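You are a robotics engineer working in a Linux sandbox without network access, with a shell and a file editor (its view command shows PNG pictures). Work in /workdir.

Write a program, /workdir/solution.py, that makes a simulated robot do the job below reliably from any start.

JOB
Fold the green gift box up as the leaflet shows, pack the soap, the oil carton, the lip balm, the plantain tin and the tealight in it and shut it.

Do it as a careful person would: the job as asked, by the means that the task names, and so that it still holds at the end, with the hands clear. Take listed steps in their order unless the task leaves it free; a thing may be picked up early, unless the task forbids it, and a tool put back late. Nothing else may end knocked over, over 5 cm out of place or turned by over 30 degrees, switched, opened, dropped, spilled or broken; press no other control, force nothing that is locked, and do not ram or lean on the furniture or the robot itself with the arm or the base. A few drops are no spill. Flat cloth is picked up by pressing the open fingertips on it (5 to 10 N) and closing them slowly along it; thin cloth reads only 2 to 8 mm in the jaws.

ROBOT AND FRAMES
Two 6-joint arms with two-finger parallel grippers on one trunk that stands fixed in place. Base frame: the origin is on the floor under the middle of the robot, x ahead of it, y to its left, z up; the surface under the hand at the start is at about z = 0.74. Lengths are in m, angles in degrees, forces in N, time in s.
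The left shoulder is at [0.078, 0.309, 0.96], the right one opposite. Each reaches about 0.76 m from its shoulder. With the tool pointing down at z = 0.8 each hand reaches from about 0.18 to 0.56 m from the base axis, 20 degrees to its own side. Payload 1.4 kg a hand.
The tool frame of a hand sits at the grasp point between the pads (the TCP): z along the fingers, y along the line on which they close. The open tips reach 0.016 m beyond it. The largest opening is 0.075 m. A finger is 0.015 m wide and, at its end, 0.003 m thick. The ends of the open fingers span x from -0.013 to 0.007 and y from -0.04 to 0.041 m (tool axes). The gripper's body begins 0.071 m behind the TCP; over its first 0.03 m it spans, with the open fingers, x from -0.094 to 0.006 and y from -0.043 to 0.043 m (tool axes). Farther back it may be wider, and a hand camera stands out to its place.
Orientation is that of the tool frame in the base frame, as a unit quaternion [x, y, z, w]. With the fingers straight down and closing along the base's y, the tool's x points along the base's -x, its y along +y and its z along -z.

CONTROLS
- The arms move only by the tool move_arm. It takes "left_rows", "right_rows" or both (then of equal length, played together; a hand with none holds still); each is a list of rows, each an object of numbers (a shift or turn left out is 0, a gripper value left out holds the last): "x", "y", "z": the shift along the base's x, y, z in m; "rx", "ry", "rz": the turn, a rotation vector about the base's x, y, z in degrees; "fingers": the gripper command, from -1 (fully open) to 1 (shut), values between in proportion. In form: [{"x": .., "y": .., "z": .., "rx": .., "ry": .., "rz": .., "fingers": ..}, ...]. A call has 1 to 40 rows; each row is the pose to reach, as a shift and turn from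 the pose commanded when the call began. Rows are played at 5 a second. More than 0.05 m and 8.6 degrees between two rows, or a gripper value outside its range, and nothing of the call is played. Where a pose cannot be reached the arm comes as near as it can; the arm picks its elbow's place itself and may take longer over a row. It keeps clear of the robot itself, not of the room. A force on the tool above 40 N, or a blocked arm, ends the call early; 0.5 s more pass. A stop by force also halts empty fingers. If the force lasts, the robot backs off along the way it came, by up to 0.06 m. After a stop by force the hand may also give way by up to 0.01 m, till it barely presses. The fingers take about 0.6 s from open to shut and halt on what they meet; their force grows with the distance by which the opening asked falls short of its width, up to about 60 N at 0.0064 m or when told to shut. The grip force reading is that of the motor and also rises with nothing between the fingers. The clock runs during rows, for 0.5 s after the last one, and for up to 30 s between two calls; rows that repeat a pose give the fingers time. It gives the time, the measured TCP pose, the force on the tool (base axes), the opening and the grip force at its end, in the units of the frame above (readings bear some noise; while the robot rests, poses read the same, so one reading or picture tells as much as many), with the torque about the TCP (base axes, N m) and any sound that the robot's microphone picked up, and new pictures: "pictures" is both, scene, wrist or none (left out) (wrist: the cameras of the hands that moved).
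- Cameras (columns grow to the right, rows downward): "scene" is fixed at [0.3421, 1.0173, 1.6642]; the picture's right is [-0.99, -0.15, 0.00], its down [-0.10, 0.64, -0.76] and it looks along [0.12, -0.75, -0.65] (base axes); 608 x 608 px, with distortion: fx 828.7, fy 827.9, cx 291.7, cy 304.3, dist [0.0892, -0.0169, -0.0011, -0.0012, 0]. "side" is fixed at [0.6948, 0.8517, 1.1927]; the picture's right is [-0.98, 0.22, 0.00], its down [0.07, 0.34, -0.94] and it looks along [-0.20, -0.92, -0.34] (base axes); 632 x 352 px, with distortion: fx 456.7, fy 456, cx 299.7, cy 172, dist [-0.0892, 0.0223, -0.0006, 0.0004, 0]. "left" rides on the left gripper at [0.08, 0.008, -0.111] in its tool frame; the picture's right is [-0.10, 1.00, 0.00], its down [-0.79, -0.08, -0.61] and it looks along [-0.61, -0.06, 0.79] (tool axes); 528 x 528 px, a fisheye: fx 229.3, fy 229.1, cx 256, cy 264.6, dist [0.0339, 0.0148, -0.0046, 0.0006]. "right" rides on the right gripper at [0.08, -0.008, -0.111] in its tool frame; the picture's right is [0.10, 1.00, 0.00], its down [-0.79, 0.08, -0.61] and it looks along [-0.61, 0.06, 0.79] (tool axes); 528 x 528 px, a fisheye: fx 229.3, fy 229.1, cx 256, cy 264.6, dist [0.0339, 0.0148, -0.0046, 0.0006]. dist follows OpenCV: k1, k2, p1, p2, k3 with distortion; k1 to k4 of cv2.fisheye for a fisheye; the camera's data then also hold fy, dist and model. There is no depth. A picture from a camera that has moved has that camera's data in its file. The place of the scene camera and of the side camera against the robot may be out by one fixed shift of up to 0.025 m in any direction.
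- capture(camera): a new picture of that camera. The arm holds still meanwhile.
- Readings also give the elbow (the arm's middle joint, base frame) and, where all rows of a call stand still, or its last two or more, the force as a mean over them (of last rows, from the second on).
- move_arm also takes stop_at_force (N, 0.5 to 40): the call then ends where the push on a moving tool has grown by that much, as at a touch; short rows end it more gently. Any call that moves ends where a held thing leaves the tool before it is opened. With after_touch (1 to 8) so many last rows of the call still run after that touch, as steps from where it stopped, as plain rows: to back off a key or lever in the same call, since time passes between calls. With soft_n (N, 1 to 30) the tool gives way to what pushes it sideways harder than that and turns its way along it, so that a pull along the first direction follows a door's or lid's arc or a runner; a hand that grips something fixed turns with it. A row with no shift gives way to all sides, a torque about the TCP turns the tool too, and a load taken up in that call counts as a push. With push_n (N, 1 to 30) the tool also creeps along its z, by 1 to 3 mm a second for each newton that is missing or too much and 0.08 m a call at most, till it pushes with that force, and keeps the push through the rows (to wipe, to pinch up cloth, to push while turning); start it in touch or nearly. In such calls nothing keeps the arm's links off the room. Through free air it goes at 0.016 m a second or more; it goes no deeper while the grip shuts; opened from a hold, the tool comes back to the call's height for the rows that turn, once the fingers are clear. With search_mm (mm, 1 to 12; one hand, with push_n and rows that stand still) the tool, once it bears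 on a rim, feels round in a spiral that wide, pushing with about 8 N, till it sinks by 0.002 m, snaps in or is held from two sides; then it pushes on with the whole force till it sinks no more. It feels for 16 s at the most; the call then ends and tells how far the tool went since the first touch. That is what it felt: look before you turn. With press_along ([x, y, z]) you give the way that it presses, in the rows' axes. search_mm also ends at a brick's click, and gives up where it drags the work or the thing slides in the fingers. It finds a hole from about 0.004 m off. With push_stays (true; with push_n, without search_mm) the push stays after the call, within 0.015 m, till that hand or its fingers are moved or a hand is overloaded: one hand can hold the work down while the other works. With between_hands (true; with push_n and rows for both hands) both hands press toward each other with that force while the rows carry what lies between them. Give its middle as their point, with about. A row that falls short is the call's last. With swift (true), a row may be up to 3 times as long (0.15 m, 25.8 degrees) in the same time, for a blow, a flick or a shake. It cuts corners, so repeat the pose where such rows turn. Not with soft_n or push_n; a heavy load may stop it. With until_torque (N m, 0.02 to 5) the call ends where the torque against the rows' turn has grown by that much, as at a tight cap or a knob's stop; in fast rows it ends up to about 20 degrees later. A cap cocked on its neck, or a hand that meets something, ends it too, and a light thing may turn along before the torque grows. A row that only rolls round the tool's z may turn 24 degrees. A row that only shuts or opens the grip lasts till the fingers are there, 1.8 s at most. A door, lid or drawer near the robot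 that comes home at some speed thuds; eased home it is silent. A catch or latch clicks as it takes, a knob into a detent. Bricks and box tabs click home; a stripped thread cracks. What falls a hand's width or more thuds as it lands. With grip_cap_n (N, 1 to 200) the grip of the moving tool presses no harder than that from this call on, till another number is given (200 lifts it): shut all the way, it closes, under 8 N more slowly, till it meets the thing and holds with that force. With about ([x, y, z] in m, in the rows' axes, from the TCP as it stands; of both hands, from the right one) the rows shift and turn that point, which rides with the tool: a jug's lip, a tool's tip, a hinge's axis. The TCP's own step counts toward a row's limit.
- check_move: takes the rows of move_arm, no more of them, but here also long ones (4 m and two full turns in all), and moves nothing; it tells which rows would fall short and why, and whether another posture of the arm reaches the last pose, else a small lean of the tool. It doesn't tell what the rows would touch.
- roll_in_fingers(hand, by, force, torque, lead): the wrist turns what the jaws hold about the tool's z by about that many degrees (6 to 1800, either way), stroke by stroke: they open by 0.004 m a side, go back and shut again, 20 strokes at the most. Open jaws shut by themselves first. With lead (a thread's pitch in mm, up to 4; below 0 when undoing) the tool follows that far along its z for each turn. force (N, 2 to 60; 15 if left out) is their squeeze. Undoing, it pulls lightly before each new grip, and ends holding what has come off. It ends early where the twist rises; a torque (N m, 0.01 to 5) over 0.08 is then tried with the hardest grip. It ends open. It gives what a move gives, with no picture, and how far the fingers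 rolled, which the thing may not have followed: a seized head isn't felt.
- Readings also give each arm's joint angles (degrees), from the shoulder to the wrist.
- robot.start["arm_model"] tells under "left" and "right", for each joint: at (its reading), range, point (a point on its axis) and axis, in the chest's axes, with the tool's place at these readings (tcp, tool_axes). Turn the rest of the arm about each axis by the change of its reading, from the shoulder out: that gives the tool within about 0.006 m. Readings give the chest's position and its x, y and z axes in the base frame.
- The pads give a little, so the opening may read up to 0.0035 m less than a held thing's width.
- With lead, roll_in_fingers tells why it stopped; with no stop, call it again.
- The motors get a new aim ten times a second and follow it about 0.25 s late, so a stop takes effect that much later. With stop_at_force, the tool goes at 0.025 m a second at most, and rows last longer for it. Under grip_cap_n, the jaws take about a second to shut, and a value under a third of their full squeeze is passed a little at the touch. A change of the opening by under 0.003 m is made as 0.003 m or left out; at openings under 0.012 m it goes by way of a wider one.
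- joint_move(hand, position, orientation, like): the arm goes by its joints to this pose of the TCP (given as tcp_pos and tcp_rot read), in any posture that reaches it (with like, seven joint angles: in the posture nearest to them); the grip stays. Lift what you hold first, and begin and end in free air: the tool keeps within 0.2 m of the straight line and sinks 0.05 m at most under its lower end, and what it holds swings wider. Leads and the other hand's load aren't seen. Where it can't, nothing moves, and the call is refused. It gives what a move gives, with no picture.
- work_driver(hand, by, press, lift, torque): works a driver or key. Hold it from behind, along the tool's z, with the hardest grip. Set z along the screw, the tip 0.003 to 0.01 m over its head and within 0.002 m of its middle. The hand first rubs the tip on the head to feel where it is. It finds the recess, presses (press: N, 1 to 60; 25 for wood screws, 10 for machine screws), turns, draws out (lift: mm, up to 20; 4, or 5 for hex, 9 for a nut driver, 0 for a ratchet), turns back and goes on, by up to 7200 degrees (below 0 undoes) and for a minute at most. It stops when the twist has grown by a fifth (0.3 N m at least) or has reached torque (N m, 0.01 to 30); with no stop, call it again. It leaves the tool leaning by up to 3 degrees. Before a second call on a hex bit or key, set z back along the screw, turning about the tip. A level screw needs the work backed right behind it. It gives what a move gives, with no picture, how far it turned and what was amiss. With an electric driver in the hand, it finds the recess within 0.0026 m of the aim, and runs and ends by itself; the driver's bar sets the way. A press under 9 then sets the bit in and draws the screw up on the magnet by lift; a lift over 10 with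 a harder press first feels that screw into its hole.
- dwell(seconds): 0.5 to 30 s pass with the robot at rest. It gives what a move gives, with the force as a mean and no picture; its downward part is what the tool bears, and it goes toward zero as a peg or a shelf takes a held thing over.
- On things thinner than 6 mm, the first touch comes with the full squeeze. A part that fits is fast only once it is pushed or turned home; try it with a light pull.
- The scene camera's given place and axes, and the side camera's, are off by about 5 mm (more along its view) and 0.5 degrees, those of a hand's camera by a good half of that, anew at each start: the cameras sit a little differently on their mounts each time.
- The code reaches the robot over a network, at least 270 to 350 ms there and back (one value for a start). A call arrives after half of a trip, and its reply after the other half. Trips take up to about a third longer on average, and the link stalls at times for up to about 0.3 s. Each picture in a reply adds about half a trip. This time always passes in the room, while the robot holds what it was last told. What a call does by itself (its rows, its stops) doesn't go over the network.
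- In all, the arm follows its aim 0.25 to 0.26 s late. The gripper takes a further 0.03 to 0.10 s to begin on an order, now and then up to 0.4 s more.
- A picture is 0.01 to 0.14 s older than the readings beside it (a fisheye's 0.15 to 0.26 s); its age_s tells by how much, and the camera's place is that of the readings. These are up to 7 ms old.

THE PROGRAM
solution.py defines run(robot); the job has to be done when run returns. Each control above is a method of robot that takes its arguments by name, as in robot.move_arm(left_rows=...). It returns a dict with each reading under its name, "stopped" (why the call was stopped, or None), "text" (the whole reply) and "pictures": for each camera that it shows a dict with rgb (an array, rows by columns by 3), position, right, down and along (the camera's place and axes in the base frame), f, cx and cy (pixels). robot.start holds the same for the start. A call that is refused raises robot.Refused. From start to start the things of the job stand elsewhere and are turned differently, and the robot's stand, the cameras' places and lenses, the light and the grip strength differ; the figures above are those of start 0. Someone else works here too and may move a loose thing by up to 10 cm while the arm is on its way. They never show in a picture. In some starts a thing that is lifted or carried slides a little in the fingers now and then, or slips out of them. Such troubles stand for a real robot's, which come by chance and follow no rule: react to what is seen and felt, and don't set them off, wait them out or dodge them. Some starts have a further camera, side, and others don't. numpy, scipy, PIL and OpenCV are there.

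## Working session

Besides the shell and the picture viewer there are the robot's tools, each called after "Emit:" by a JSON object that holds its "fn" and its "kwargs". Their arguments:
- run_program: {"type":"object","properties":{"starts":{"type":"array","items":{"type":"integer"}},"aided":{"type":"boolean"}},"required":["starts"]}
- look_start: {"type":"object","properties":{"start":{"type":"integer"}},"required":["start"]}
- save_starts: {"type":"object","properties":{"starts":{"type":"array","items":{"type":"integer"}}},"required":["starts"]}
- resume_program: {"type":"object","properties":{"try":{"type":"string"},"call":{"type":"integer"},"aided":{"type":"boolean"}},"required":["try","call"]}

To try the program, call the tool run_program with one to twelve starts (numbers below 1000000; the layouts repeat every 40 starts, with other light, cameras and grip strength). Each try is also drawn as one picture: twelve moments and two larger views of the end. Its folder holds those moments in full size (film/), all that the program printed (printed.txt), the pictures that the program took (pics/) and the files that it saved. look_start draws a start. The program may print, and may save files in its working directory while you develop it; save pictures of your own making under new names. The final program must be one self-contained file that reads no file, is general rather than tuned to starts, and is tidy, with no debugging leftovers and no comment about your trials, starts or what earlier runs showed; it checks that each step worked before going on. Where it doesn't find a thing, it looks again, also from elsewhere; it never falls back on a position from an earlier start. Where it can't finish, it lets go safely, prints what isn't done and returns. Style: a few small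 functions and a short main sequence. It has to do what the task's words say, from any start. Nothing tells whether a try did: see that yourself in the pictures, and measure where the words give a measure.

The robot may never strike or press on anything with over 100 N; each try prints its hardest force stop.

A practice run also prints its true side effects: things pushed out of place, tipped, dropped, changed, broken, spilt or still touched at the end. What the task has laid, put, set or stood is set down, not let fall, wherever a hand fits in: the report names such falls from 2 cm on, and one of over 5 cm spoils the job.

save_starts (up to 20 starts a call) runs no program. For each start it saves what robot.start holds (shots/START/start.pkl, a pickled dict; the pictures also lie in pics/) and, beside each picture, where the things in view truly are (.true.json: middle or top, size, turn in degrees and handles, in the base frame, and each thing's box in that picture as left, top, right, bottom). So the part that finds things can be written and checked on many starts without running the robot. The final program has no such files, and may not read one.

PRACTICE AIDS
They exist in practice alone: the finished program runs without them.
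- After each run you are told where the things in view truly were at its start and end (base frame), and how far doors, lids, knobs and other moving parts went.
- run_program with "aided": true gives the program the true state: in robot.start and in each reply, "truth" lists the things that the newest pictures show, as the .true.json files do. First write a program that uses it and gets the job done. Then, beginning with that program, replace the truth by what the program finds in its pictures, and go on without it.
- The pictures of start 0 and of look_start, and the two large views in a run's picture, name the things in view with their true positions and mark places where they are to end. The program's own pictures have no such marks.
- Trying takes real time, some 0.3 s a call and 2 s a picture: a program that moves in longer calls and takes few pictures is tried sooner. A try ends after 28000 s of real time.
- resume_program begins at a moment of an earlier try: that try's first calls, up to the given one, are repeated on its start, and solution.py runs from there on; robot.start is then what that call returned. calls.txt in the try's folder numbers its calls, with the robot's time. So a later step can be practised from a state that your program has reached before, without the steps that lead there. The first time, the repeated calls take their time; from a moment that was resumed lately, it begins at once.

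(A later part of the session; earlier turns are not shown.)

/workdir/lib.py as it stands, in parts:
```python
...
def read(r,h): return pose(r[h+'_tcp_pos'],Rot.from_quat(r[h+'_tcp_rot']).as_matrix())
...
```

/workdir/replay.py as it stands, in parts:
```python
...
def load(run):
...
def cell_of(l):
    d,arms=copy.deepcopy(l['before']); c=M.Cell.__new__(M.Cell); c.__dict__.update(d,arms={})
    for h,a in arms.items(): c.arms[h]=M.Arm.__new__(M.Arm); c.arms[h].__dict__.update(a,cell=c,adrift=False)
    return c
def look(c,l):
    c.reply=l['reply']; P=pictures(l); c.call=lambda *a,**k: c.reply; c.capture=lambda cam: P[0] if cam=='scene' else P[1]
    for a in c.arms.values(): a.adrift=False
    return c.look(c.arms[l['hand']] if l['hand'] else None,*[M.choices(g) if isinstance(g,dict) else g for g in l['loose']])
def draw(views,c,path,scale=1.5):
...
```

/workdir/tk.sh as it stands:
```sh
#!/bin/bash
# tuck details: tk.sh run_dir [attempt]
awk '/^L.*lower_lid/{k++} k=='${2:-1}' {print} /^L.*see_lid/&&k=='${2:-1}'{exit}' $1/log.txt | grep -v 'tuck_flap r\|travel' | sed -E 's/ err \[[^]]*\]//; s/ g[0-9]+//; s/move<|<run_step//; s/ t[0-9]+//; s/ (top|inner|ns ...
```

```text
truly, parts that move: green gift box right lid wing turns from 90 (shut) to 0 (open) degrees: 0 at the start, 0 to 151 on the way, 87.8 at the end; green gift box right back ear turns from 90 (shut) to 0 (open) degrees: 0 at the start, -10.3 to 150.5 on the way, 89.4 at the end; green gift box lid turns from 90 (shut) to 0 (open) degrees: -0 at the start, -0.1 to 86.8 on the way, 50.3 at the end; green gift box back wall turns from 90 (shut) to 0 (open) degrees: -0 at the start, -1.3 to 90.5 on the way, 86.3 at the end; green gift box right side turns from 90 (shut) to 0 (open) degrees: 0 at the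 start, 0 to 139.5 on the way, 89.7 at the end; green gift box lid flap turns from 90 (shut) to 0 (open) degrees: 0 at the start, 0 to 119 on the way, 47.3 at the end; desk fan speed dial turns from 0 (shut) to 120 (open) degrees: 0 at the start, 0 to 0 on the way, 0 at the end; green gift box inner wall turns from 90 (shut) to 0 (open) degrees: -0 at the start, -4.2 to 109.6 on the way, 84.8 at the end
Stopped because the lid's flap is not tucked in. Not done: shutting.

start 71: the program ran to its end; ended at 1981 s after 918 calls; force stops 2, the hardest at 40 N; side effects: none; picture: runs/092_start71/film.png
truly, at the start (base frame, m): green gift box middle [0.424, 0.103, 0.741], turned 173.0 degrees; soap middle [0.422, 0.395, 0.75], turned -85.0 degrees; green gift box inside top [0.424, 0.101, 0.743], turned 173.0 degrees; oil carton middle [0.407, -0.4, 0.751], turned -126.0 degrees; lip balm middle [0.405, -0.294, 0.751], turned -124.0 degrees; plantain tin middle [0.359, 0.321, 0.749], turned 173.0 degrees; tealight middle [0.475, 0.322, 0.748], turned -121.0 degrees; green gift box right front ear middle [0.311, 0.21, 0.741], turned to -0.0 degrees (shut 90.0, open 0.0); green gift box wall top middle [0.439, 0.221, 0.741], turned to -0.0 degrees (shut 90.0, open 0.0); green gift box inner wall middle [0.442, 0.248, 0.741], turned to -0.0 degrees (shut 90.0, open 0.0); green gift box front wall middle [0.435, 0.193, 0.741], turned to -0.0 degrees (shut 90.0, open 0.0); green gift box right side middle [0.299, 0.119, 0.741], turned to 0.0 degrees (shut 90.0, open 0.0); green gift box left front ear middle [0.561, 0.178, 0.741], turned to -0.0 degrees (shut 90.0, open 0.0); green gift box right back ear middle [0.287, 0.029, 0.741], turned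 to 0.0 degrees (shut 90.0, open 0.0); green gift box back wall middle [0.412, 0.012, 0.741], turned to -0.0 degrees (shut 90.0, open 0.0); green gift box left side middle [0.549, 0.087, 0.741], turned to 0.0 degrees (shut 90.0, open 0.0)
truly, at the end (base frame, m): green gift box middle [0.403, 0.005, 0.741], turned -179.0 degrees; soap middle [0.448, 0.027, 0.753], turned -89.0 degrees; green gift box inside top [0.403, 0.004, 0.743], turned -179.0 degrees; oil carton middle [0.442, -0.024, 0.754], turned -90.0 degrees; lip balm middle [0.361, -0.024, 0.754], turned -90.0 degrees; plantain tin middle [0.385, 0.024, 0.752], turned -180.0 degrees; tealight middle [0.333, 0.027, 0.751], turned -131.0 degrees; lid middle [0.18, 0.76, 0.974], turned -140.0 degrees; lavender oil bottle middle [0.18, 0.76, 0.94], turned -140.0 degrees; eucalyptus oil bottle middle [0.18, 0.83, 0.94], turned 180.0 degrees; desk fan middle [0.441, 0.825, 1.099], turned -176.0 degrees; green gift box right front ear middle [0.33, 0.068, 0.766], turned to 89.6 degrees (shut 90.0, open 0.0); green gift box wall top middle [0.402, 0.069, 0.79], turned to 91.9 degrees (shut 90.0, open 0.0); green gift box front wall middle [0.402, 0.072, 0.766], turned to 89.4 degrees (shut 90.0, open 0.0); green gift box right back ear middle [0.329, -0.059, 0.766], turned to 89.4 degrees (shut 90.0, open 0.0); green gift box inner wall middle [0.402, 0.065, 0.766], turned to 87.3 degrees (shut 90.0, open 0.0)
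truly, parts that move: green gift box right front ear turns from 90 (shut) to 0 (open) degrees: -0 at the start, -11.9 to 150.1 on the way, 89.6 at the end; green gift box wall top turns from 90 (shut) to 0 (open) degrees: -0 at the start, -0.5 to 128.7 on the way, 91.9 at the end; green gift box inner wall turns from 90 (shut) to 0 (open) degrees: -0 at the start, -2.9 to 110.1 on the way, 87.3 at the end; green gift box front wall turns from 90 (shut) to 0 (open) degrees: -0 at the start, -0.8 to 91.3 on the way, 89.4 at the end; green gift box right side turns from 90 (shut) to 0 (open) degrees: 0 at the start, 0 to 140.3 on the way, 89.8 at the end; green gift box left front ear turns from 90 (shut) to 0 (open) degrees: -0 at the start, -9.1 to 149.7 on the way, 89.6 at the end; green gift box right back ear turns from 90 (shut) to 0 (open) degrees: 0 at the start, -11.9 to 149.4 on the way, 89.4 at the end; green gift box back wall turns from 90 (shut) to 0 (open) degrees: -0 at the start, -0.5 to 90.5 on the way, 87.6 at the end
The box is folded, packed and shut.

start 77: the program ran to its end; ended at 1769 s after 826 calls; force stops 1, the hardest at 40 N; side effects: none; picture: runs/092_start77/film.png
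truly, at the start (base frame, m): green gift box middle [0.451, -0.033, 0.741], turned 168.0 degrees; soap middle [0.406, 0.352, 0.75], turned -68.0 degrees; green gift box inside top [0.45, -0.035, 0.743], turned 168.0 degrees; oil carton middle [0.413, -0.449, 0.751], turned -119.0 degrees; lip balm middle [0.403, -0.367, 0.751], turned 38.0 degrees; plantain tin middle [0.377, 0.226, 0.749], turned -41.0 degrees; tealight middle [0.514, 0.26, 0.748], turned 42.0 degrees; green gift box right front ear middle [0.347, 0.084, 0.741], turned to -0.0 degrees (shut 90.0, open 0.0); green gift box right lid wing middle [0.299, -0.184, 0.741], turned to 0.0 degrees (shut 90.0, open 0.0); green gift box right back ear middle [0.308, -0.094, 0.741], turned to 0.0 degrees (shut 90.0, open 0.0); green gift box right side middle [0.327, -0.006, 0.741], turned to 0.0 degrees (shut 90.0, open 0.0); green gift box lid middle [0.412, -0.206, 0.741], turned to -0.0 degrees (shut 90.0, open 0.0); green gift box wall top middle [0.476, 0.083, 0.741], turned to -0.0 degrees (shut 90.0, open 0.0); green gift box inner wall middle [0.482, 0.11, 0.741], turned to -0.0 degrees (shut 90.0, open 0.0); green gift box back wall middle [0.431, -0.122, 0.741], turned to -0.0 degrees (shut 90.0, open 0.0); green gift box front wall middle [0.47, 0.056, 0.741], turned to -0.0 degrees (shut 90.0, open 0.0)
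truly, at the end (base frame, m): green gift box middle [0.398, 0.004, 0.741], turned -180.0 degrees; soap middle [0.444, 0.021, 0.753], turned -90.0 degrees; green gift box inside top [0.398, 0.002, 0.743], turned -180.0 degrees; oil carton middle [0.44, -0.029, 0.754], turned -90.0 degrees; lip balm middle [0.354, -0.029, 0.754], turned 89.0 degrees; plantain tin middle [0.382, 0.02, 0.752], turned -37.0 degrees; tealight middle [0.338, 0.02, 0.751], turned 34.0 degrees; green gift box right front ear middle [0.326, 0.067, 0.766], turned to 89.6 degrees (shut 90.0, open 0.0); green gift box wall top middle [0.398, 0.068, 0.79], turned to 94.8 degrees (shut 90.0, open 0.0); green gift box front wall middle [0.398, 0.071, 0.766], turned to 89.4 degrees (shut 90.0, open 0.0); green gift box right back ear middle [0.324, -0.06, 0.766], turned to 89.4 degrees (shut 90.0, open 0.0); green gift box inner wall middle [0.398, 0.064, 0.766], turned to 84.4 degrees (shut 90.0, open 0.0)
truly, parts that move: green gift box right front ear turns from 90 (shut) to 0 (open) degrees: -0 at the start, -11.7 to 149.7 on the way, 89.6 at the end; green gift box right lid wing turns from 90 (shut) to 0 (open) degrees: 0 at the start, 0 to 158.9 on the way, 94.1 at the end; green gift box right back ear turns from 90 (shut) to 0 (open) degrees: 0 at the start, -11.7 to 149.2 on the way, 89.4 at the end; green gift box right side turns from 90 (shut) to 0 (open) degrees: 0 at the start, 0 to 140.2 on the way, 89.8 at the end; green gift box lid turns from 90 (shut) to 0 (open) degrees: -0 at the start, -0.1 to 95.5 on the way, 95.4 at the end; green gift box wall top turns from 90 (shut) to 0 (open) degrees: -0 at the start, -0.5 to 130.1 on the way, 94.8 at the end; green gift box inner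 wall turns from 90 (shut) to 0 (open) degrees: -0 at the start, -4.4 to 110.1 on the way, 84.4 at the end; green gift box back wall turns from 90 (shut) to 0 (open) degrees: -0 at the start, -0.8 to 90.5 on the way, 87.6 at the end
The box is folded, packed and shut.
```

```bash
cd /workdir; for s in 40 43 46 48 53 56 59 61 66 67 71 77; do echo "$s tucks: $(grep -c '^L.*lower_lid' runs/092_start$s/log.txt) B: $(grep -c '^B' runs/092_start$s/log.txt) K: $(grep -c '^K' runs/092_start$s/log.txt)"; done; for s in 40 67; do echo "== $s"; ./tk.sh runs/092_start$s 1; ./tk.sh runs/092_start$s 2; done; echo; ./tk.sh runs/092_start43 1
```

```text
40 tucks: 4 B: 2 K: 32
43 tucks: 1 B: 0 K: 31
46 tucks: 1 B: 0 K: 28
48 tucks: 1 B: 0 K: 34
53 tucks: 1 B: 0 K: 51
56 tucks: 1 B: 0 K: 51
59 tucks: 1 B: 0 K: 75
61 tucks: 1 B: 0 K: 32
66 tucks: 1 B: 0 K: 29
67 tucks: 4 B: 1 K: 51
71 tucks: 1 B: 0 K: 31
77 tucks: 1 B: 0 K: 26
== 40
L 833 lower_lid<tuck_lid l 244 d[-3.4 -2.1 -0.8] BAD | l (-3 74 108) e(3 -1 1) | l (1 71 108) e(-1 1 0) | l (-2 67 96) e(2 1 2) | l (-3 64 92) e(4 2 3) | l (1 59 92) e(2 5 -0) | l (1 58 91) e(1 4 -4) box(400 5 0) lid=69 | l (1 55 87) e(1 3 -4) lid=74 flap=64 back=87 | l (1 53 84) e(0 -1 -4) lid=76 flap=74 | l (0 52 83) e(1 -7 -6) flap=79 | l (-1 49 83) e(1 -9 -14) | l (-1 49 82) e(2 -10 -27) | l (-1 49 79) e(2 -12 -40) | l (-1 50 79) e(2 -10 -49) | l (-4 46 70) e(4 8 -20) box(396 10 1) lid=83 flap=50 back=90 | l (-1 79 69) e(1 3 -1) flap=42 | r (-6 -38 41) e(8 -3 3) w56 lid=85 flap=35 | r (-5 -39 43) e(11 -4 1) w56 | r (-5 -39 43) e(14 -5 1) w56 | r (1 -40 108) e(1 4 6) w75 box(397 15 1) lid=81 flap=52 back=86 |L 871 see_lid<tuck_lid l 308 d[-1.6 -2.1 0. ] BAD back:54/86 lid:46/50 flap:58/54 |

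L 895 lower_lid<tuck_lid l 230 d[-2.3 -1.8 -0.3] BAD flap:58/54 | l (-3 71 108) e(3 2 0) | l (1 73 108) e(-1 0 0) | l (-2 66 98) e(2 2 -0) | l (-1 63 94) e(2 3 -0) | l (-1 60 91) e(2 5 -1) | l (-2 55 87) e(4 8 -1) | l (-5 52 84) e(8 11 -0) | l (-1 48 86) e(7 14 -5) | l (-1 44 85) e(7 17 -7) | l (0 50 79) e(6 22 -10) lid=78 | l (-0 55 69) e(6 23 -12) lid=81 back=90 | l (-2 54 64) e(7 23 -15) lid=84 flap=46 | l (-1 55 59) e(6 23 -20) lid=86 flap=31 | l (-4 40 59) e(4 13 -9) | l (-1 79 69) e(1 2 -1) | r (-9 -38 40) e(10 -4 4) w58 | r (-9 -38 42) e(15 -7 3) w56 | r (-7 -40 42) e(18 -7 2) w56 | r (-2 -42 108) e(3 5 6) w74 box(397 31 -1) lid=81 flap=51 back=86 |L 933 see_lid<tuck_lid l 329 d[-0.2 -2.6 -0.3] BAD back:54/86 lid:45/50 flap:58/53 |

== 67
L 1084 lower_lid<tuck_lid l 277 d[-4.4 -1. -0.2] BAD | l (-3 73 108) e(3 0 1) | l (3 73 109) e(-3 -0 -0) | l (-3 67 96) e(3 -0 2) lid=71 | l (-1 62 94) e(2 3 0) | l (0 58 90) e(1 5 1) | l (-1 55 89) e(3 7 -1) | l (-2 54 86) e(4 7 -2) lid=74 | l (-1 51 84) e(5 7 -2) lid=78 back=86 | l (-1 51 84) e(5 4 -4) | l (-3 39 82) e(7 23 -11) back=90 | l (-2 48 69) e(8 25 -12) lid=80 | l (-3 51 63) e(8 26 -15) lid=84 flap=48 | l (-2 52 59) e(8 26 -20) box(403 10 0) flap=35 | l (-3 45 60) e(3 9 -9) flap=31 | l (-1 79 69) e(1 2 -0) box(403 10 1) | r (-7 -35 45) e(7 -7 -1) w58 | r (-6 -34 46) e(10 -12 -4) w55 | r (-4 -36 46) e(11 -13 -7) w55 | r (0 -39 107) e(0 2 7) w74 box(405 15 0) lid=81 back=86 flap=54 |L 1122 see_lid<tuck_lid l 364 d[-4.6 -2.2 0.4] BAD back:51/86 |

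L 1146 lower_lid<tuck_lid l 290 d[-4.3 -1. 0.2] BAD lid:76/80 | l (-3 74 109) e(3 -1 -0) | l (2 72 107) e(-2 1 1) | l (-2 67 96) e(2 -0 2) | l (-3 63 92) e(4 1 3) | l (0 59 91) e(2 4 1) | l (-1 54 90) e(3 7 -1) | l (-1 50 87) e(4 11 -3) | l (-3 50 82) e(7 12 -2) | l (0 45 86) e(5 16 -7) | l (-2 51 79) e(7 22 -10) lid=78 | l (-3 57 68) e(9 23 -10) lid=82 | l (-3 58 63) e(9 23 -14) flap=45 | l (-3 57 59) e(9 23 -19) flap=30 | l (-3 45 59) e(3 9 -8) | l (-2 78 68) e(2 4 0) | r (-7 -33 45) e(8 -8 -1) w59 | r (-7 -32 46) e(11 -13 -4) w56 | r (-5 -35 46) e(13 -15 -6) w56 | r (1 -39 109) e(-1 3 6) w75 box(407 29 -2) lid=82 back=86 flap=48 |L 1184 see_lid<tuck_lid l 308 d[-4.3 -2.1 0.8] BAD back:55/86 lid:46/50 flap:55/50 |


L 827 lower_lid<tuck_lid l 244 d[-0.7 -0.7 -0.1] BAD | l (-5 72 107) e(5 1 1) | l (4 72 109) e(-4 1 -0) | l (-4 67 97) e(4 1 1) | l (-1 65 92) e(3 1 2) lid=61 flap=67 | l (0 62 91) e(2 1 0) flap=73 | l (0 58 88) e(2 2 -0) flap=83 | l (-0 54 85) e(3 3 -1) flap=94 | l (-2 48 84) e(5 5 -2) back=85 lid=68 flap=96 | l (-2 45 83) e(6 5 -3) flap=104 | l (-2 45 77) e(7 7 -5) flap=110 | l (-2 47 68) e(8 9 -7) lid=73 | l (-2 53 54) e(9 8 -3) lid=79 flap=103 | l (-3 57 47) e(11 7 -3) lid=85 flap=97 | l (-2 56 49) e(2 -2 1) | l (-2 81 65) e(2 0 3) back=87 lid=92 flap=87 | r (-5 -39 34) e(6 -2 10) w59 | r (-5 -39 35) e(8 -3 13) w56 | r (-5 -39 36) e(11 -3 15) w56 | r (-0 -38 108) e(1 2 7) w74 lid=95 flap=85 |L 865 see_lid<tuck_lid l 467 d[-0.1 1.2 -0.2] BAD back:92/88 lid:90/95 |
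```

```bash
cd /workdir; show(){ awk '/^S.*pack/{buf=""} {buf=buf"\n"$0} /^L.*lower_lid/{print buf; exit}' runs/092_start$1/log.txt | grep -A30 'hold_ridge' | grep 'guide\|lower_lid' | sed -E 's/ err \[[^]]*\]//; s/ g[0-9]+//; s/move<|<run_step//; s/ t[0-9]+//; s/^m [0-9]+ //' | tail -7 | tr -s ' ' | tr '\n' '|'; echo; }; for s in 40 67 43 46 48 53; do echo "== $s"; show $s; done; python3 - <<'EOF'
import pickle,re,glob
for d in sorted(glob.glob('runs/092_start*')):
    ns=[int(m) for m in re.findall(r'^L (\d+) lower_lid',open(d+'/log.txt').read(),re.M)]
    L=pickle.load(open(d+'/looks.pkl','rb'))
    print(d[-2:],['%.0f %.0f %.0f w %.0f %.0f'%tuple(l['ang'][k] for k in ('back','lid','flap','near wing','far wing')) for l in L if l['n'] in ns])
EOF
```

```text
== 40
guide r (-2 -53 69) e(2 -3 -3) w68 lid=35 |guide r (-2 -48 62) e(3 -4 -2) w65 lid=44 |lower_lid r (-2 -49 60) e(2 -0 1) w65 |lower_lid l (1 108 120) e(-1 3 -1) w0 lid=46 |guide r (-2 -46 53) e(2 0 4) w65 lid=57 |guide r (-2 -45 49) e(4 1 7) w62 lid=66 |L 833 lower_lid<tuck_lid l 244 d[-3.4 -2.1 -0.8] BAD top:80/94 inner:94/85 nfe:86/90 fs:94/90 fbe:85/90 |
== 67
guide r (-4 -52 69) e(4 -4 -3) w66 lid=36 |guide r (-4 -45 63) e(6 -7 -2) w67 lid=46 |lower_lid r (-3 -46 59) e(3 -3 1) w67 lid=49 |lower_lid l (2 106 121) e(-2 5 -2) w0 |guide r (-3 -44 53) e(3 -1 4) w64 lid=61 |guide r (-3 -44 50) e(4 -1 6) w64 lid=69 |L 1084 lower_lid<tuck_lid l 277 d[-4.4 -1. -0.2] BAD top:73/94 inner:93/85 nfe:86/90 nbe:86/90 nw:92/88 fbe:84/90 |
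== 43
guide r (-4 -52 71) e(4 -4 -4) w67 lid=30 |guide r (-4 -43 63) e(6 -9 -3) w67 lid=41 |lower_lid r (-4 -45 61) e(4 -4 -0) w67 |lower_lid l (1 106 123) e(-1 5 -4) w0 top=87 lid=43 |guide r (-4 -45 55) e(4 -0 3) w64 lid=51 |guide r (-4 -44 51) e(6 0 4) w64 lid=58 |L 827 lower_lid<tuck_lid l 244 d[-0.7 -0.7 -0.1] BAD top:73/87 nfe:85/90 nbe:86/90 fs:94/89 fbe:83/90 |
== 46
guide r (-5 -52 69) e(5 -5 -3) w68 lid=33 |guide r (-5 -45 62) e(7 -8 -2) w65 lid=42 |lower_lid r (-4 -46 59) e(4 -3 2) w65 lid=44 |lower_lid l (-0 108 120) e(0 3 -1) w0 |guide r (-4 -44 53) e(4 -1 4) w65 lid=55 |guide r (-3 -44 50) e(5 -1 7) w62 lid=64 |L 824 lower_lid<tuck_lid l 312 d[-3.6 -2.3 0.4] BAD top:72/90 flap:58/62 nfe:86/91 nw:96/92 ffe:87/91 fbe:84/90 |
== 48
guide r (-1 -50 71) e(1 -6 -5) w67 lid=32 |guide r (-2 -44 64) e(3 -9 -4) w67 lid=41 |lower_lid r (-2 -45 62) e(2 -4 -1) w67 |lower_lid l (0 104 119) e(-0 7 -0) w0 |guide r (-2 -43 54) e(2 -3 3) w64 lid=55 |guide r (-2 -43 52) e(3 -3 4) w64 lid=61 |L 839 lower_lid<tuck_lid l 279 d[-3.2 -1.6 -0.3] BAD top:76/94 inner:93/85 nfe:86/90 nw:93/89 fs:95/90 fbe:82/90 |
== 53
guide r (-4 -51 70) e(4 -5 -4) w67 lid=33 |guide r (-4 -46 62) e(6 -7 -3) w67 lid=41 |lower_lid r (-5 -48 59) e(5 -1 1) w67 lid=44 |lower_lid l (4 106 121) e(-5 5 -2) w0 |guide r (-4 -46 55) e(4 1 2) w64 box(404 3 0) lid=51 |guide r (-4 -45 52) e(6 1 3) w64 lid=59 |L 1097 lower_lid<tuck_lid l 306 d[-2.5 -1.6 0. ] BAD top:77/93 inner:93/86 ns:93/90 fs:94/90 fbe:83/90 |
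40 ['90 67 60 w 88 89', '88 74 54 w 88 88', '86 76 53 w 88 88', '86 77 53 w 88 88']
43 ['90 58 60 w 93 93']
46 ['90 64 62 w 92 93']
48 ['90 62 58 w 89 89']
53 ['90 59 60 w 88 91']
56 ['90 56 60 w 93 92']
59 ['90 62 62 w 92 95']
61 ['90 62 62 w 88 94']
66 ['90 59 62 w 95 93']
67 ['90 69 60 w 88 92', '87 80 55 w 88 92', '86 80 50 w 88 91', '86 80 50 w 88 91']
71 ['90 62 61 w 88 88']
77 ['90 57 61 w 95 90']
```

```bash
cd /workdir; cat > /tmp/w4.py <<'EOF'
import sys,re; sys.path.insert(0,'/workdir')
from replay import *
ims=[]
for run,k in (('091_start78',0),('089_start9',0)):
    ns=[int(m) for m in re.findall(r'^L (\d+) lower_lid',open('runs/'+run+'/log.txt').read(),re.M)]
    l=[l for l in load(run) if l['n']==ns[k]][0]
    c=cell_of(l); c.angles['flap']=58; c.angles['back']=89; l['loose']=({'lid':range(37,77,3)},)
    v=look(c,l); draw(v,c,'v/o%d.png'%len(ims),1.3); ims.append(cv2.imread('v/o%d.png'%len(ims)))
cv2.imwrite('v/o.png',np.vstack(ims))
EOF
python3 /tmp/w4.py
```

```text
(no output)
```

View /workdir/v/o.png

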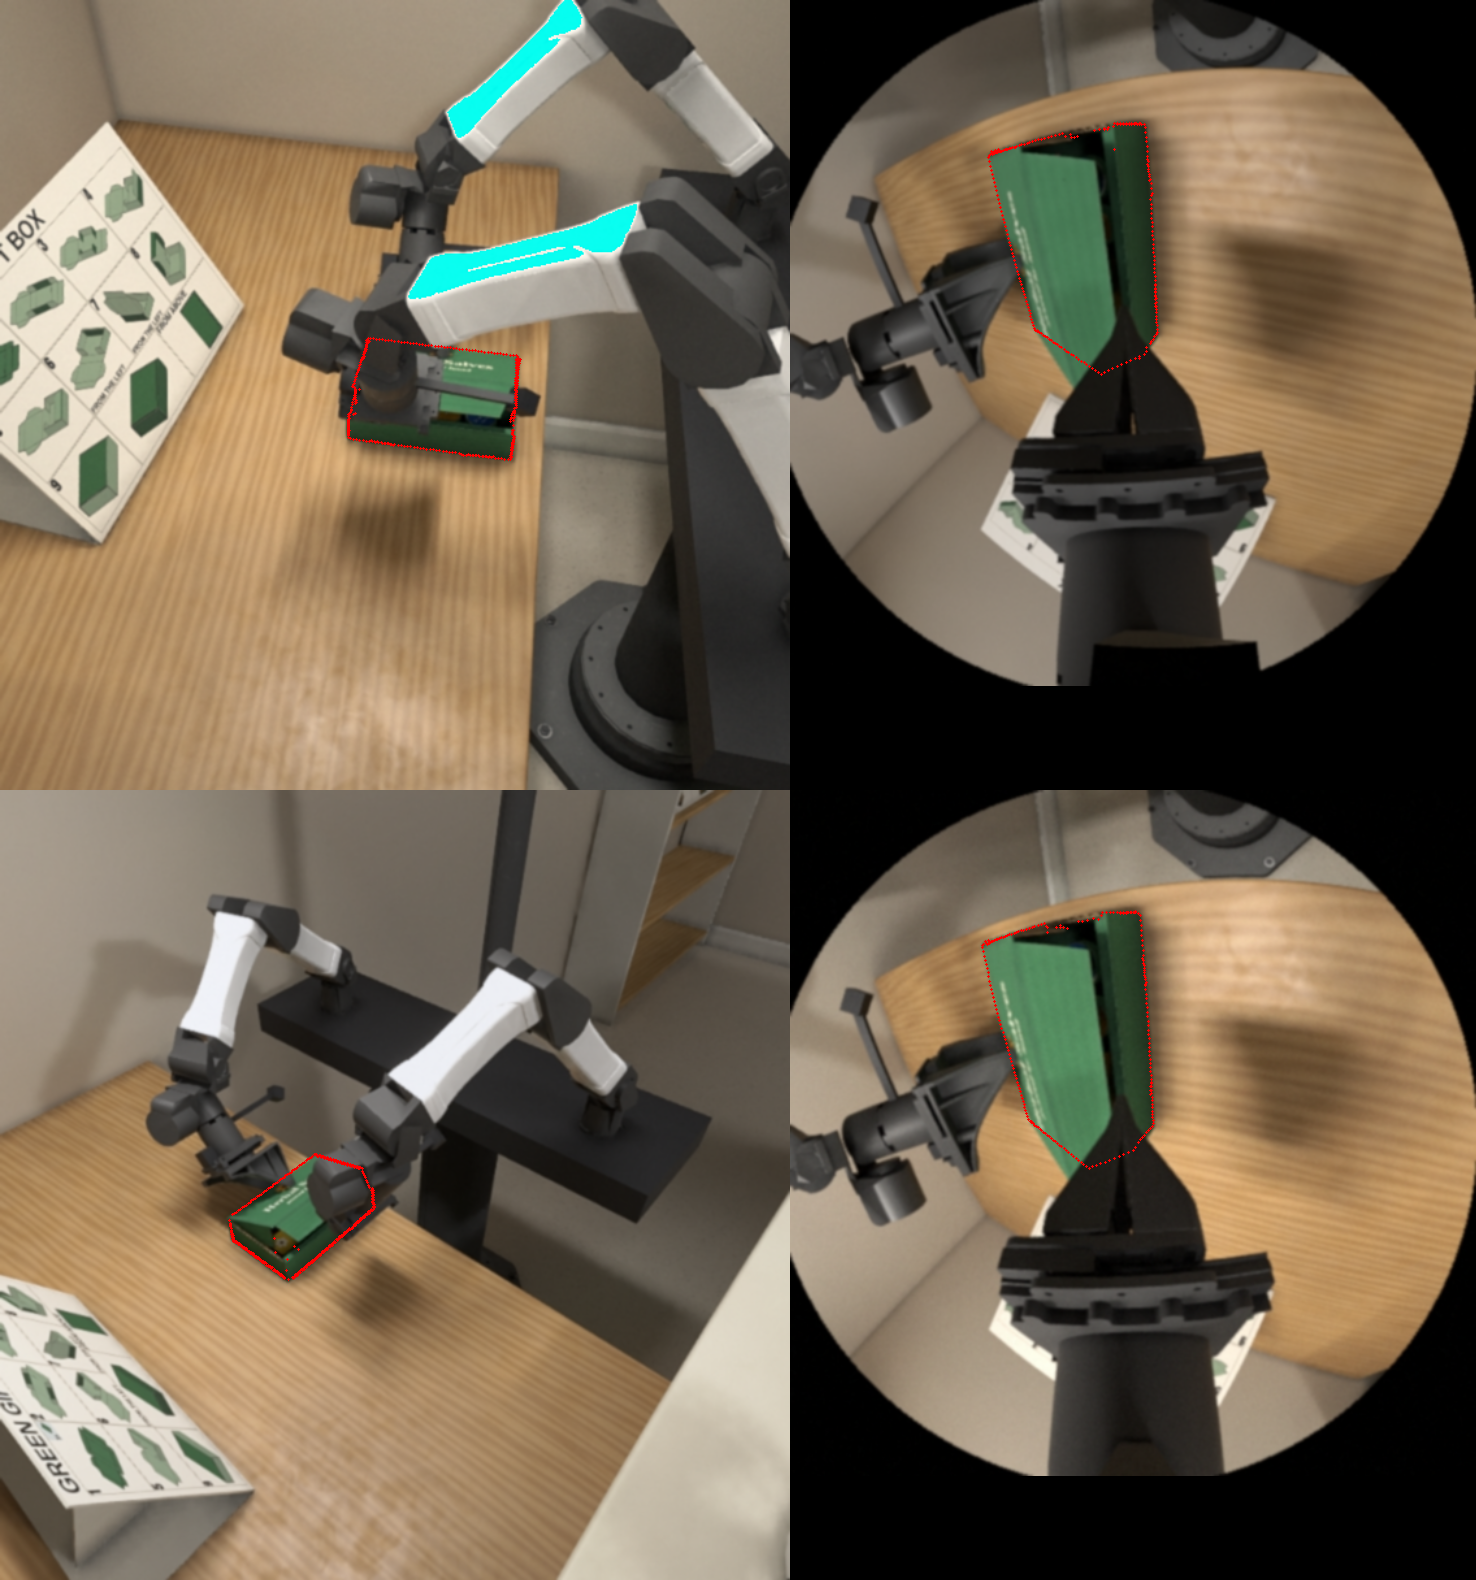

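```bash
cd /workdir; cat > /tmp/w4.py <<'EOF'
import sys,re; sys.path.insert(0,'/workdir')
from replay import *
orig=M.best_angles
def spy(pictures,views,angles,ch):
    r=[orig([p],[v],angles,ch)['lid'] for p,v in zip(pictures,views)]; b=orig(pictures,views,angles,ch); out.append('s%d h%d both%d'%(*r,b['lid'])); return b
M.best_angles=spy
for d in sorted(glob.glob('runs/091_start*')+glob.glob('runs/089_start*')+glob.glob('runs/092_start*')):
    ns=[int(m) for m in re.findall(r'^L (\d+) lower_lid',open(d+'/log.txt').read(),re.M)]
    if not ns: continue
    L=load(d.split('/')[1]); out=[]
    for l in L:
        if l['n'] in ns[:2]:
            c=cell_of(l); c.angles['flap']=58; c.angles['back']=89; c.angles['lid']=61; l['loose']=({'lid':range(37,85,2)},)
            look(c,l); a=l['ang']
            out.append('fit%.0f true%.0f |'%(c.angles['back']+c.angles['lid']-89,a['back']+a['lid']-89))
    print(d[5:].replace('_start',' '),*out)
EOF
python3 /tmp/w4.py
```

```text
089 17 s83 h65 both65 fit63 true62 | s79 h69 both69 fit67 true67 |
089 41 s81 h73 both73 fit65 true64 |
089 50 s83 h65 both65 fit62 true62 |
089 60 s63 h57 both65 fit64 true63 |
089 62 s69 h73 both69 fit65 true64 |
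089 69 s81 h73 both75 fit75 true65 |
089 72 s75 h69 both73 fit67 true66 |
089 79 s69 h69 both69 fit65 true64 |
089 9 s75 h71 both71 fit65 true63 |
091 42 s67 h65 both65 fit62 true60 |
091 44 s81 h65 both65 fit62 true61 |
091 47 s83 h67 both67 fit64 true64 |
091 51 s63 h63 both63 fit63 true61 | s75 h73 both73 fit69 true68 |
091 58 s83 h65 both65 fit63 true62 |
091 74 s77 h65 both65 fit63 true61 | s37 h37 both37 fit37 true39 |
091 75 s67 h73 both69 fit66 true66 | s75 h69 both69 fit68 true67 |
091 78 s79 h65 both73 fit77 true62 | s75 h69 both75 fit72 true66 |
092 40 s79 h73 both75 fit69 true68 | s75 h73 both75 fit73 true73 |
092 43 s61 h63 both63 fit61 true60 |
092 46 s47 h73 both73 fit67 true65 |
092 48 s69 h73 both69 fit65 true63 |
092 53 s83 h65 both65 fit63 true60 |
092 56 s65 h61 both61 fit62 true58 |
092 59 s75 h71 both71 fit64 true64 |
092 61 s71 h69 both73 fit73 true64 |
092 66 s83 h63 both65 fit62 true61 |
092 67 s81 h73 both73 fit71 true70 | s83 h79 both79 fit78 true78 |
092 71 s65 h73 both67 fit64 true63 |
092 77 s65 h61 both61 fit62 true58 |
```

```bash
cd /workdir; cat > /tmp/w4.py <<'EOF'
import sys,re; sys.path.insert(0,'/workdir')
from replay import *
for d in sorted(glob.glob('runs/091_start*')+glob.glob('runs/089_start*')+glob.glob('runs/092_start*'))[int(sys.argv[1])::2]:
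    ns=[int(m) for m in re.findall(r'^L (\d+) lower_lid',open(d+'/log.txt').read(),re.M)]
    if not ns: continue
    L=load(d.split('/')[1])
    for l in L:
        if l['n'] in ns[:2]:
            R=[]
            for lid in range(38,82,6):
                c=cell_of(l); c.angles['flap']=58; c.angles['back']=89; c.angles['lid']=61; l['loose']=({'lid':[lid]},)
                look(c,l); a=l['ang']; R.append((c.support,c.angles['back']+c.angles['lid']-89))
            b=max(R); print(d[5:].replace('_start',' '),'true%.0f'%(a['back']+a['lid']-89),'err%+.0f'%(b[1]-a['back']-a['lid']+89),*['%d:%.0f'%(s-b[0],x) for s,x in R])
EOF
python3 /tmp/w4.py 0 > /tmp/a0 & python3 /tmp/w4.py 1 >/tmp/a1; wait; cat /tmp/a0 /tmp/a1
```

```text
089 17 true62 err+1 -86:40 -79:42 -90:50 -88:57 0:63 -15:64 -36:77 -40:84
089 17 true67 err+0 -100:39 -98:44 -99:50 -64:56 -5:67 0:67 -10:68 -30:79
089 41 true64 err-0 -72:37 -69:45 -76:50 -76:56 0:64 -5:65 -23:72 -31:82
089 62 true64 err+1 -95:38 -94:44 -93:50 -92:57 0:65 0:65 -18:68 -42:82
089 69 true65 err+1 -119:38 -119:47 -80:55 -74:56 0:66 -7:66 -48:72 -48:82
089 79 true64 err+2 -118:42 -121:48 -94:55 -117:60 -1:65 0:65 -54:73 -65:82
091 44 true61 err+1 -75:41 -70:43 -70:53 -85:57 0:62 -23:63 -33:79 -36:84
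091 47 true64 err-0 -73:38 -61:47 -75:50 -68:55 0:64 -4:64 -22:68 -29:84
091 58 true62 err+0 -101:40 -96:45 -105:49 -69:58 0:62 -26:63 -27:76 -27:83
091 75 true66 err+1 -70:41 -104:46 -94:52 -91:57 -4:66 0:66 -19:72 -36:82
091 75 true67 err+0 -102:40 -106:44 -105:49 -96:56 0:67 -8:67 -13:70 -39:78
092 40 true68 err+0 -74:38 -77:44 -54:56 -53:56 -19:66 0:68 -21:69 -43:82
092 40 true73 err-0 -75:37 -79:44 -62:53 -78:56 -29:65 0:73 -1:73 -14:73
092 46 true65 err+0 -96:42 -61:48 -69:49 -94:57 0:65 -13:65 -20:75 -24:83
092 53 true60 err+2 -75:39 -71:42 -45:50 -67:59 0:63 -13:65 -14:79 -20:84
092 59 true64 err+0 -100:39 -49:50 -72:51 -92:56 0:64 -11:64 -22:74 -28:83
092 66 true61 err+1 -81:38 -92:44 -53:54 -48:56 0:61 -30:62 -24:78 -23:84
092 71 true63 err+0 -102:34 -124:45 -131:50 0:63 -4:64 -6:64 -14:68 -82:83
089 50 true62 err+1 -55:40 -55:43 -58:50 -49:56 -4:62 0:62 -16:76 -13:84
089 60 true63 err+1 -154:38 -150:46 -153:48 -72:63 0:64 -5:64 -72:66 -136:83
089 72 true66 err-0 -109:38 -82:48 -77:55 -68:60 0:66 -6:66 -19:75 -34:83
089 9 true63 err+1 -67:41 -76:47 -72:52 -75:58 -2:63 0:64 -25:76 -13:83
091 42 true60 err+5 -84:36 -84:48 -58:55 -45:62 -7:62 0:65 -26:78 -31:83
091 51 true61 err+1 -120:40 -121:44 -111:51 -91:61 0:63 -25:64 -51:78 -48:83
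091 51 true68 err+1 -143:39 -135:44 -127:49 -96:56 -1:68 0:68 -9:70 -32:77
091 74 true61 err+1 -62:41 -62:42 -74:54 -58:61 0:62 -4:64 -31:78 -88:85
091 74 true39 err-2 0:37 -56:44 -37:50 -44:57 -49:63 -54:73 -49:75 -37:80
091 78 true62 err+0 -138:39 -130:45 -82:55 -1:63 0:63 -25:63 -27:78 -46:84
091 78 true66 err-0 -141:38 -130:46 -118:54 -51:62 0:66 -1:67 -3:67 -21:79
092 43 true60 err+3 -95:38 -97:42 -97:48 -91:55 -14:61 0:63 -84:76 -79:80
092 48 true63 err+0 -74:43 -78:45 -78:55 -69:62 0:63 -4:64 -24:77 -10:81
092 56 true58 err+21 -54:39 -37:48 -38:53 -31:59 -4:62 0:72 0:78 -39:84
092 61 true64 err+2 -103:38 -87:45 -68:55 -11:64 -4:64 0:65 -25:75 -30:84
092 67 true70 err+1 -66:41 -79:47 -88:54 -76:61 -5:70 -2:71 0:72 -15:82
092 67 true78 err+1 -60:41 -92:45 -94:51 -96:57 -48:65 -10:77 -2:78 0:78
092 77 true58 err+3 -58:42 -62:47 -61:52 -34:61 0:62 -17:70 -12:79 -9:84
```

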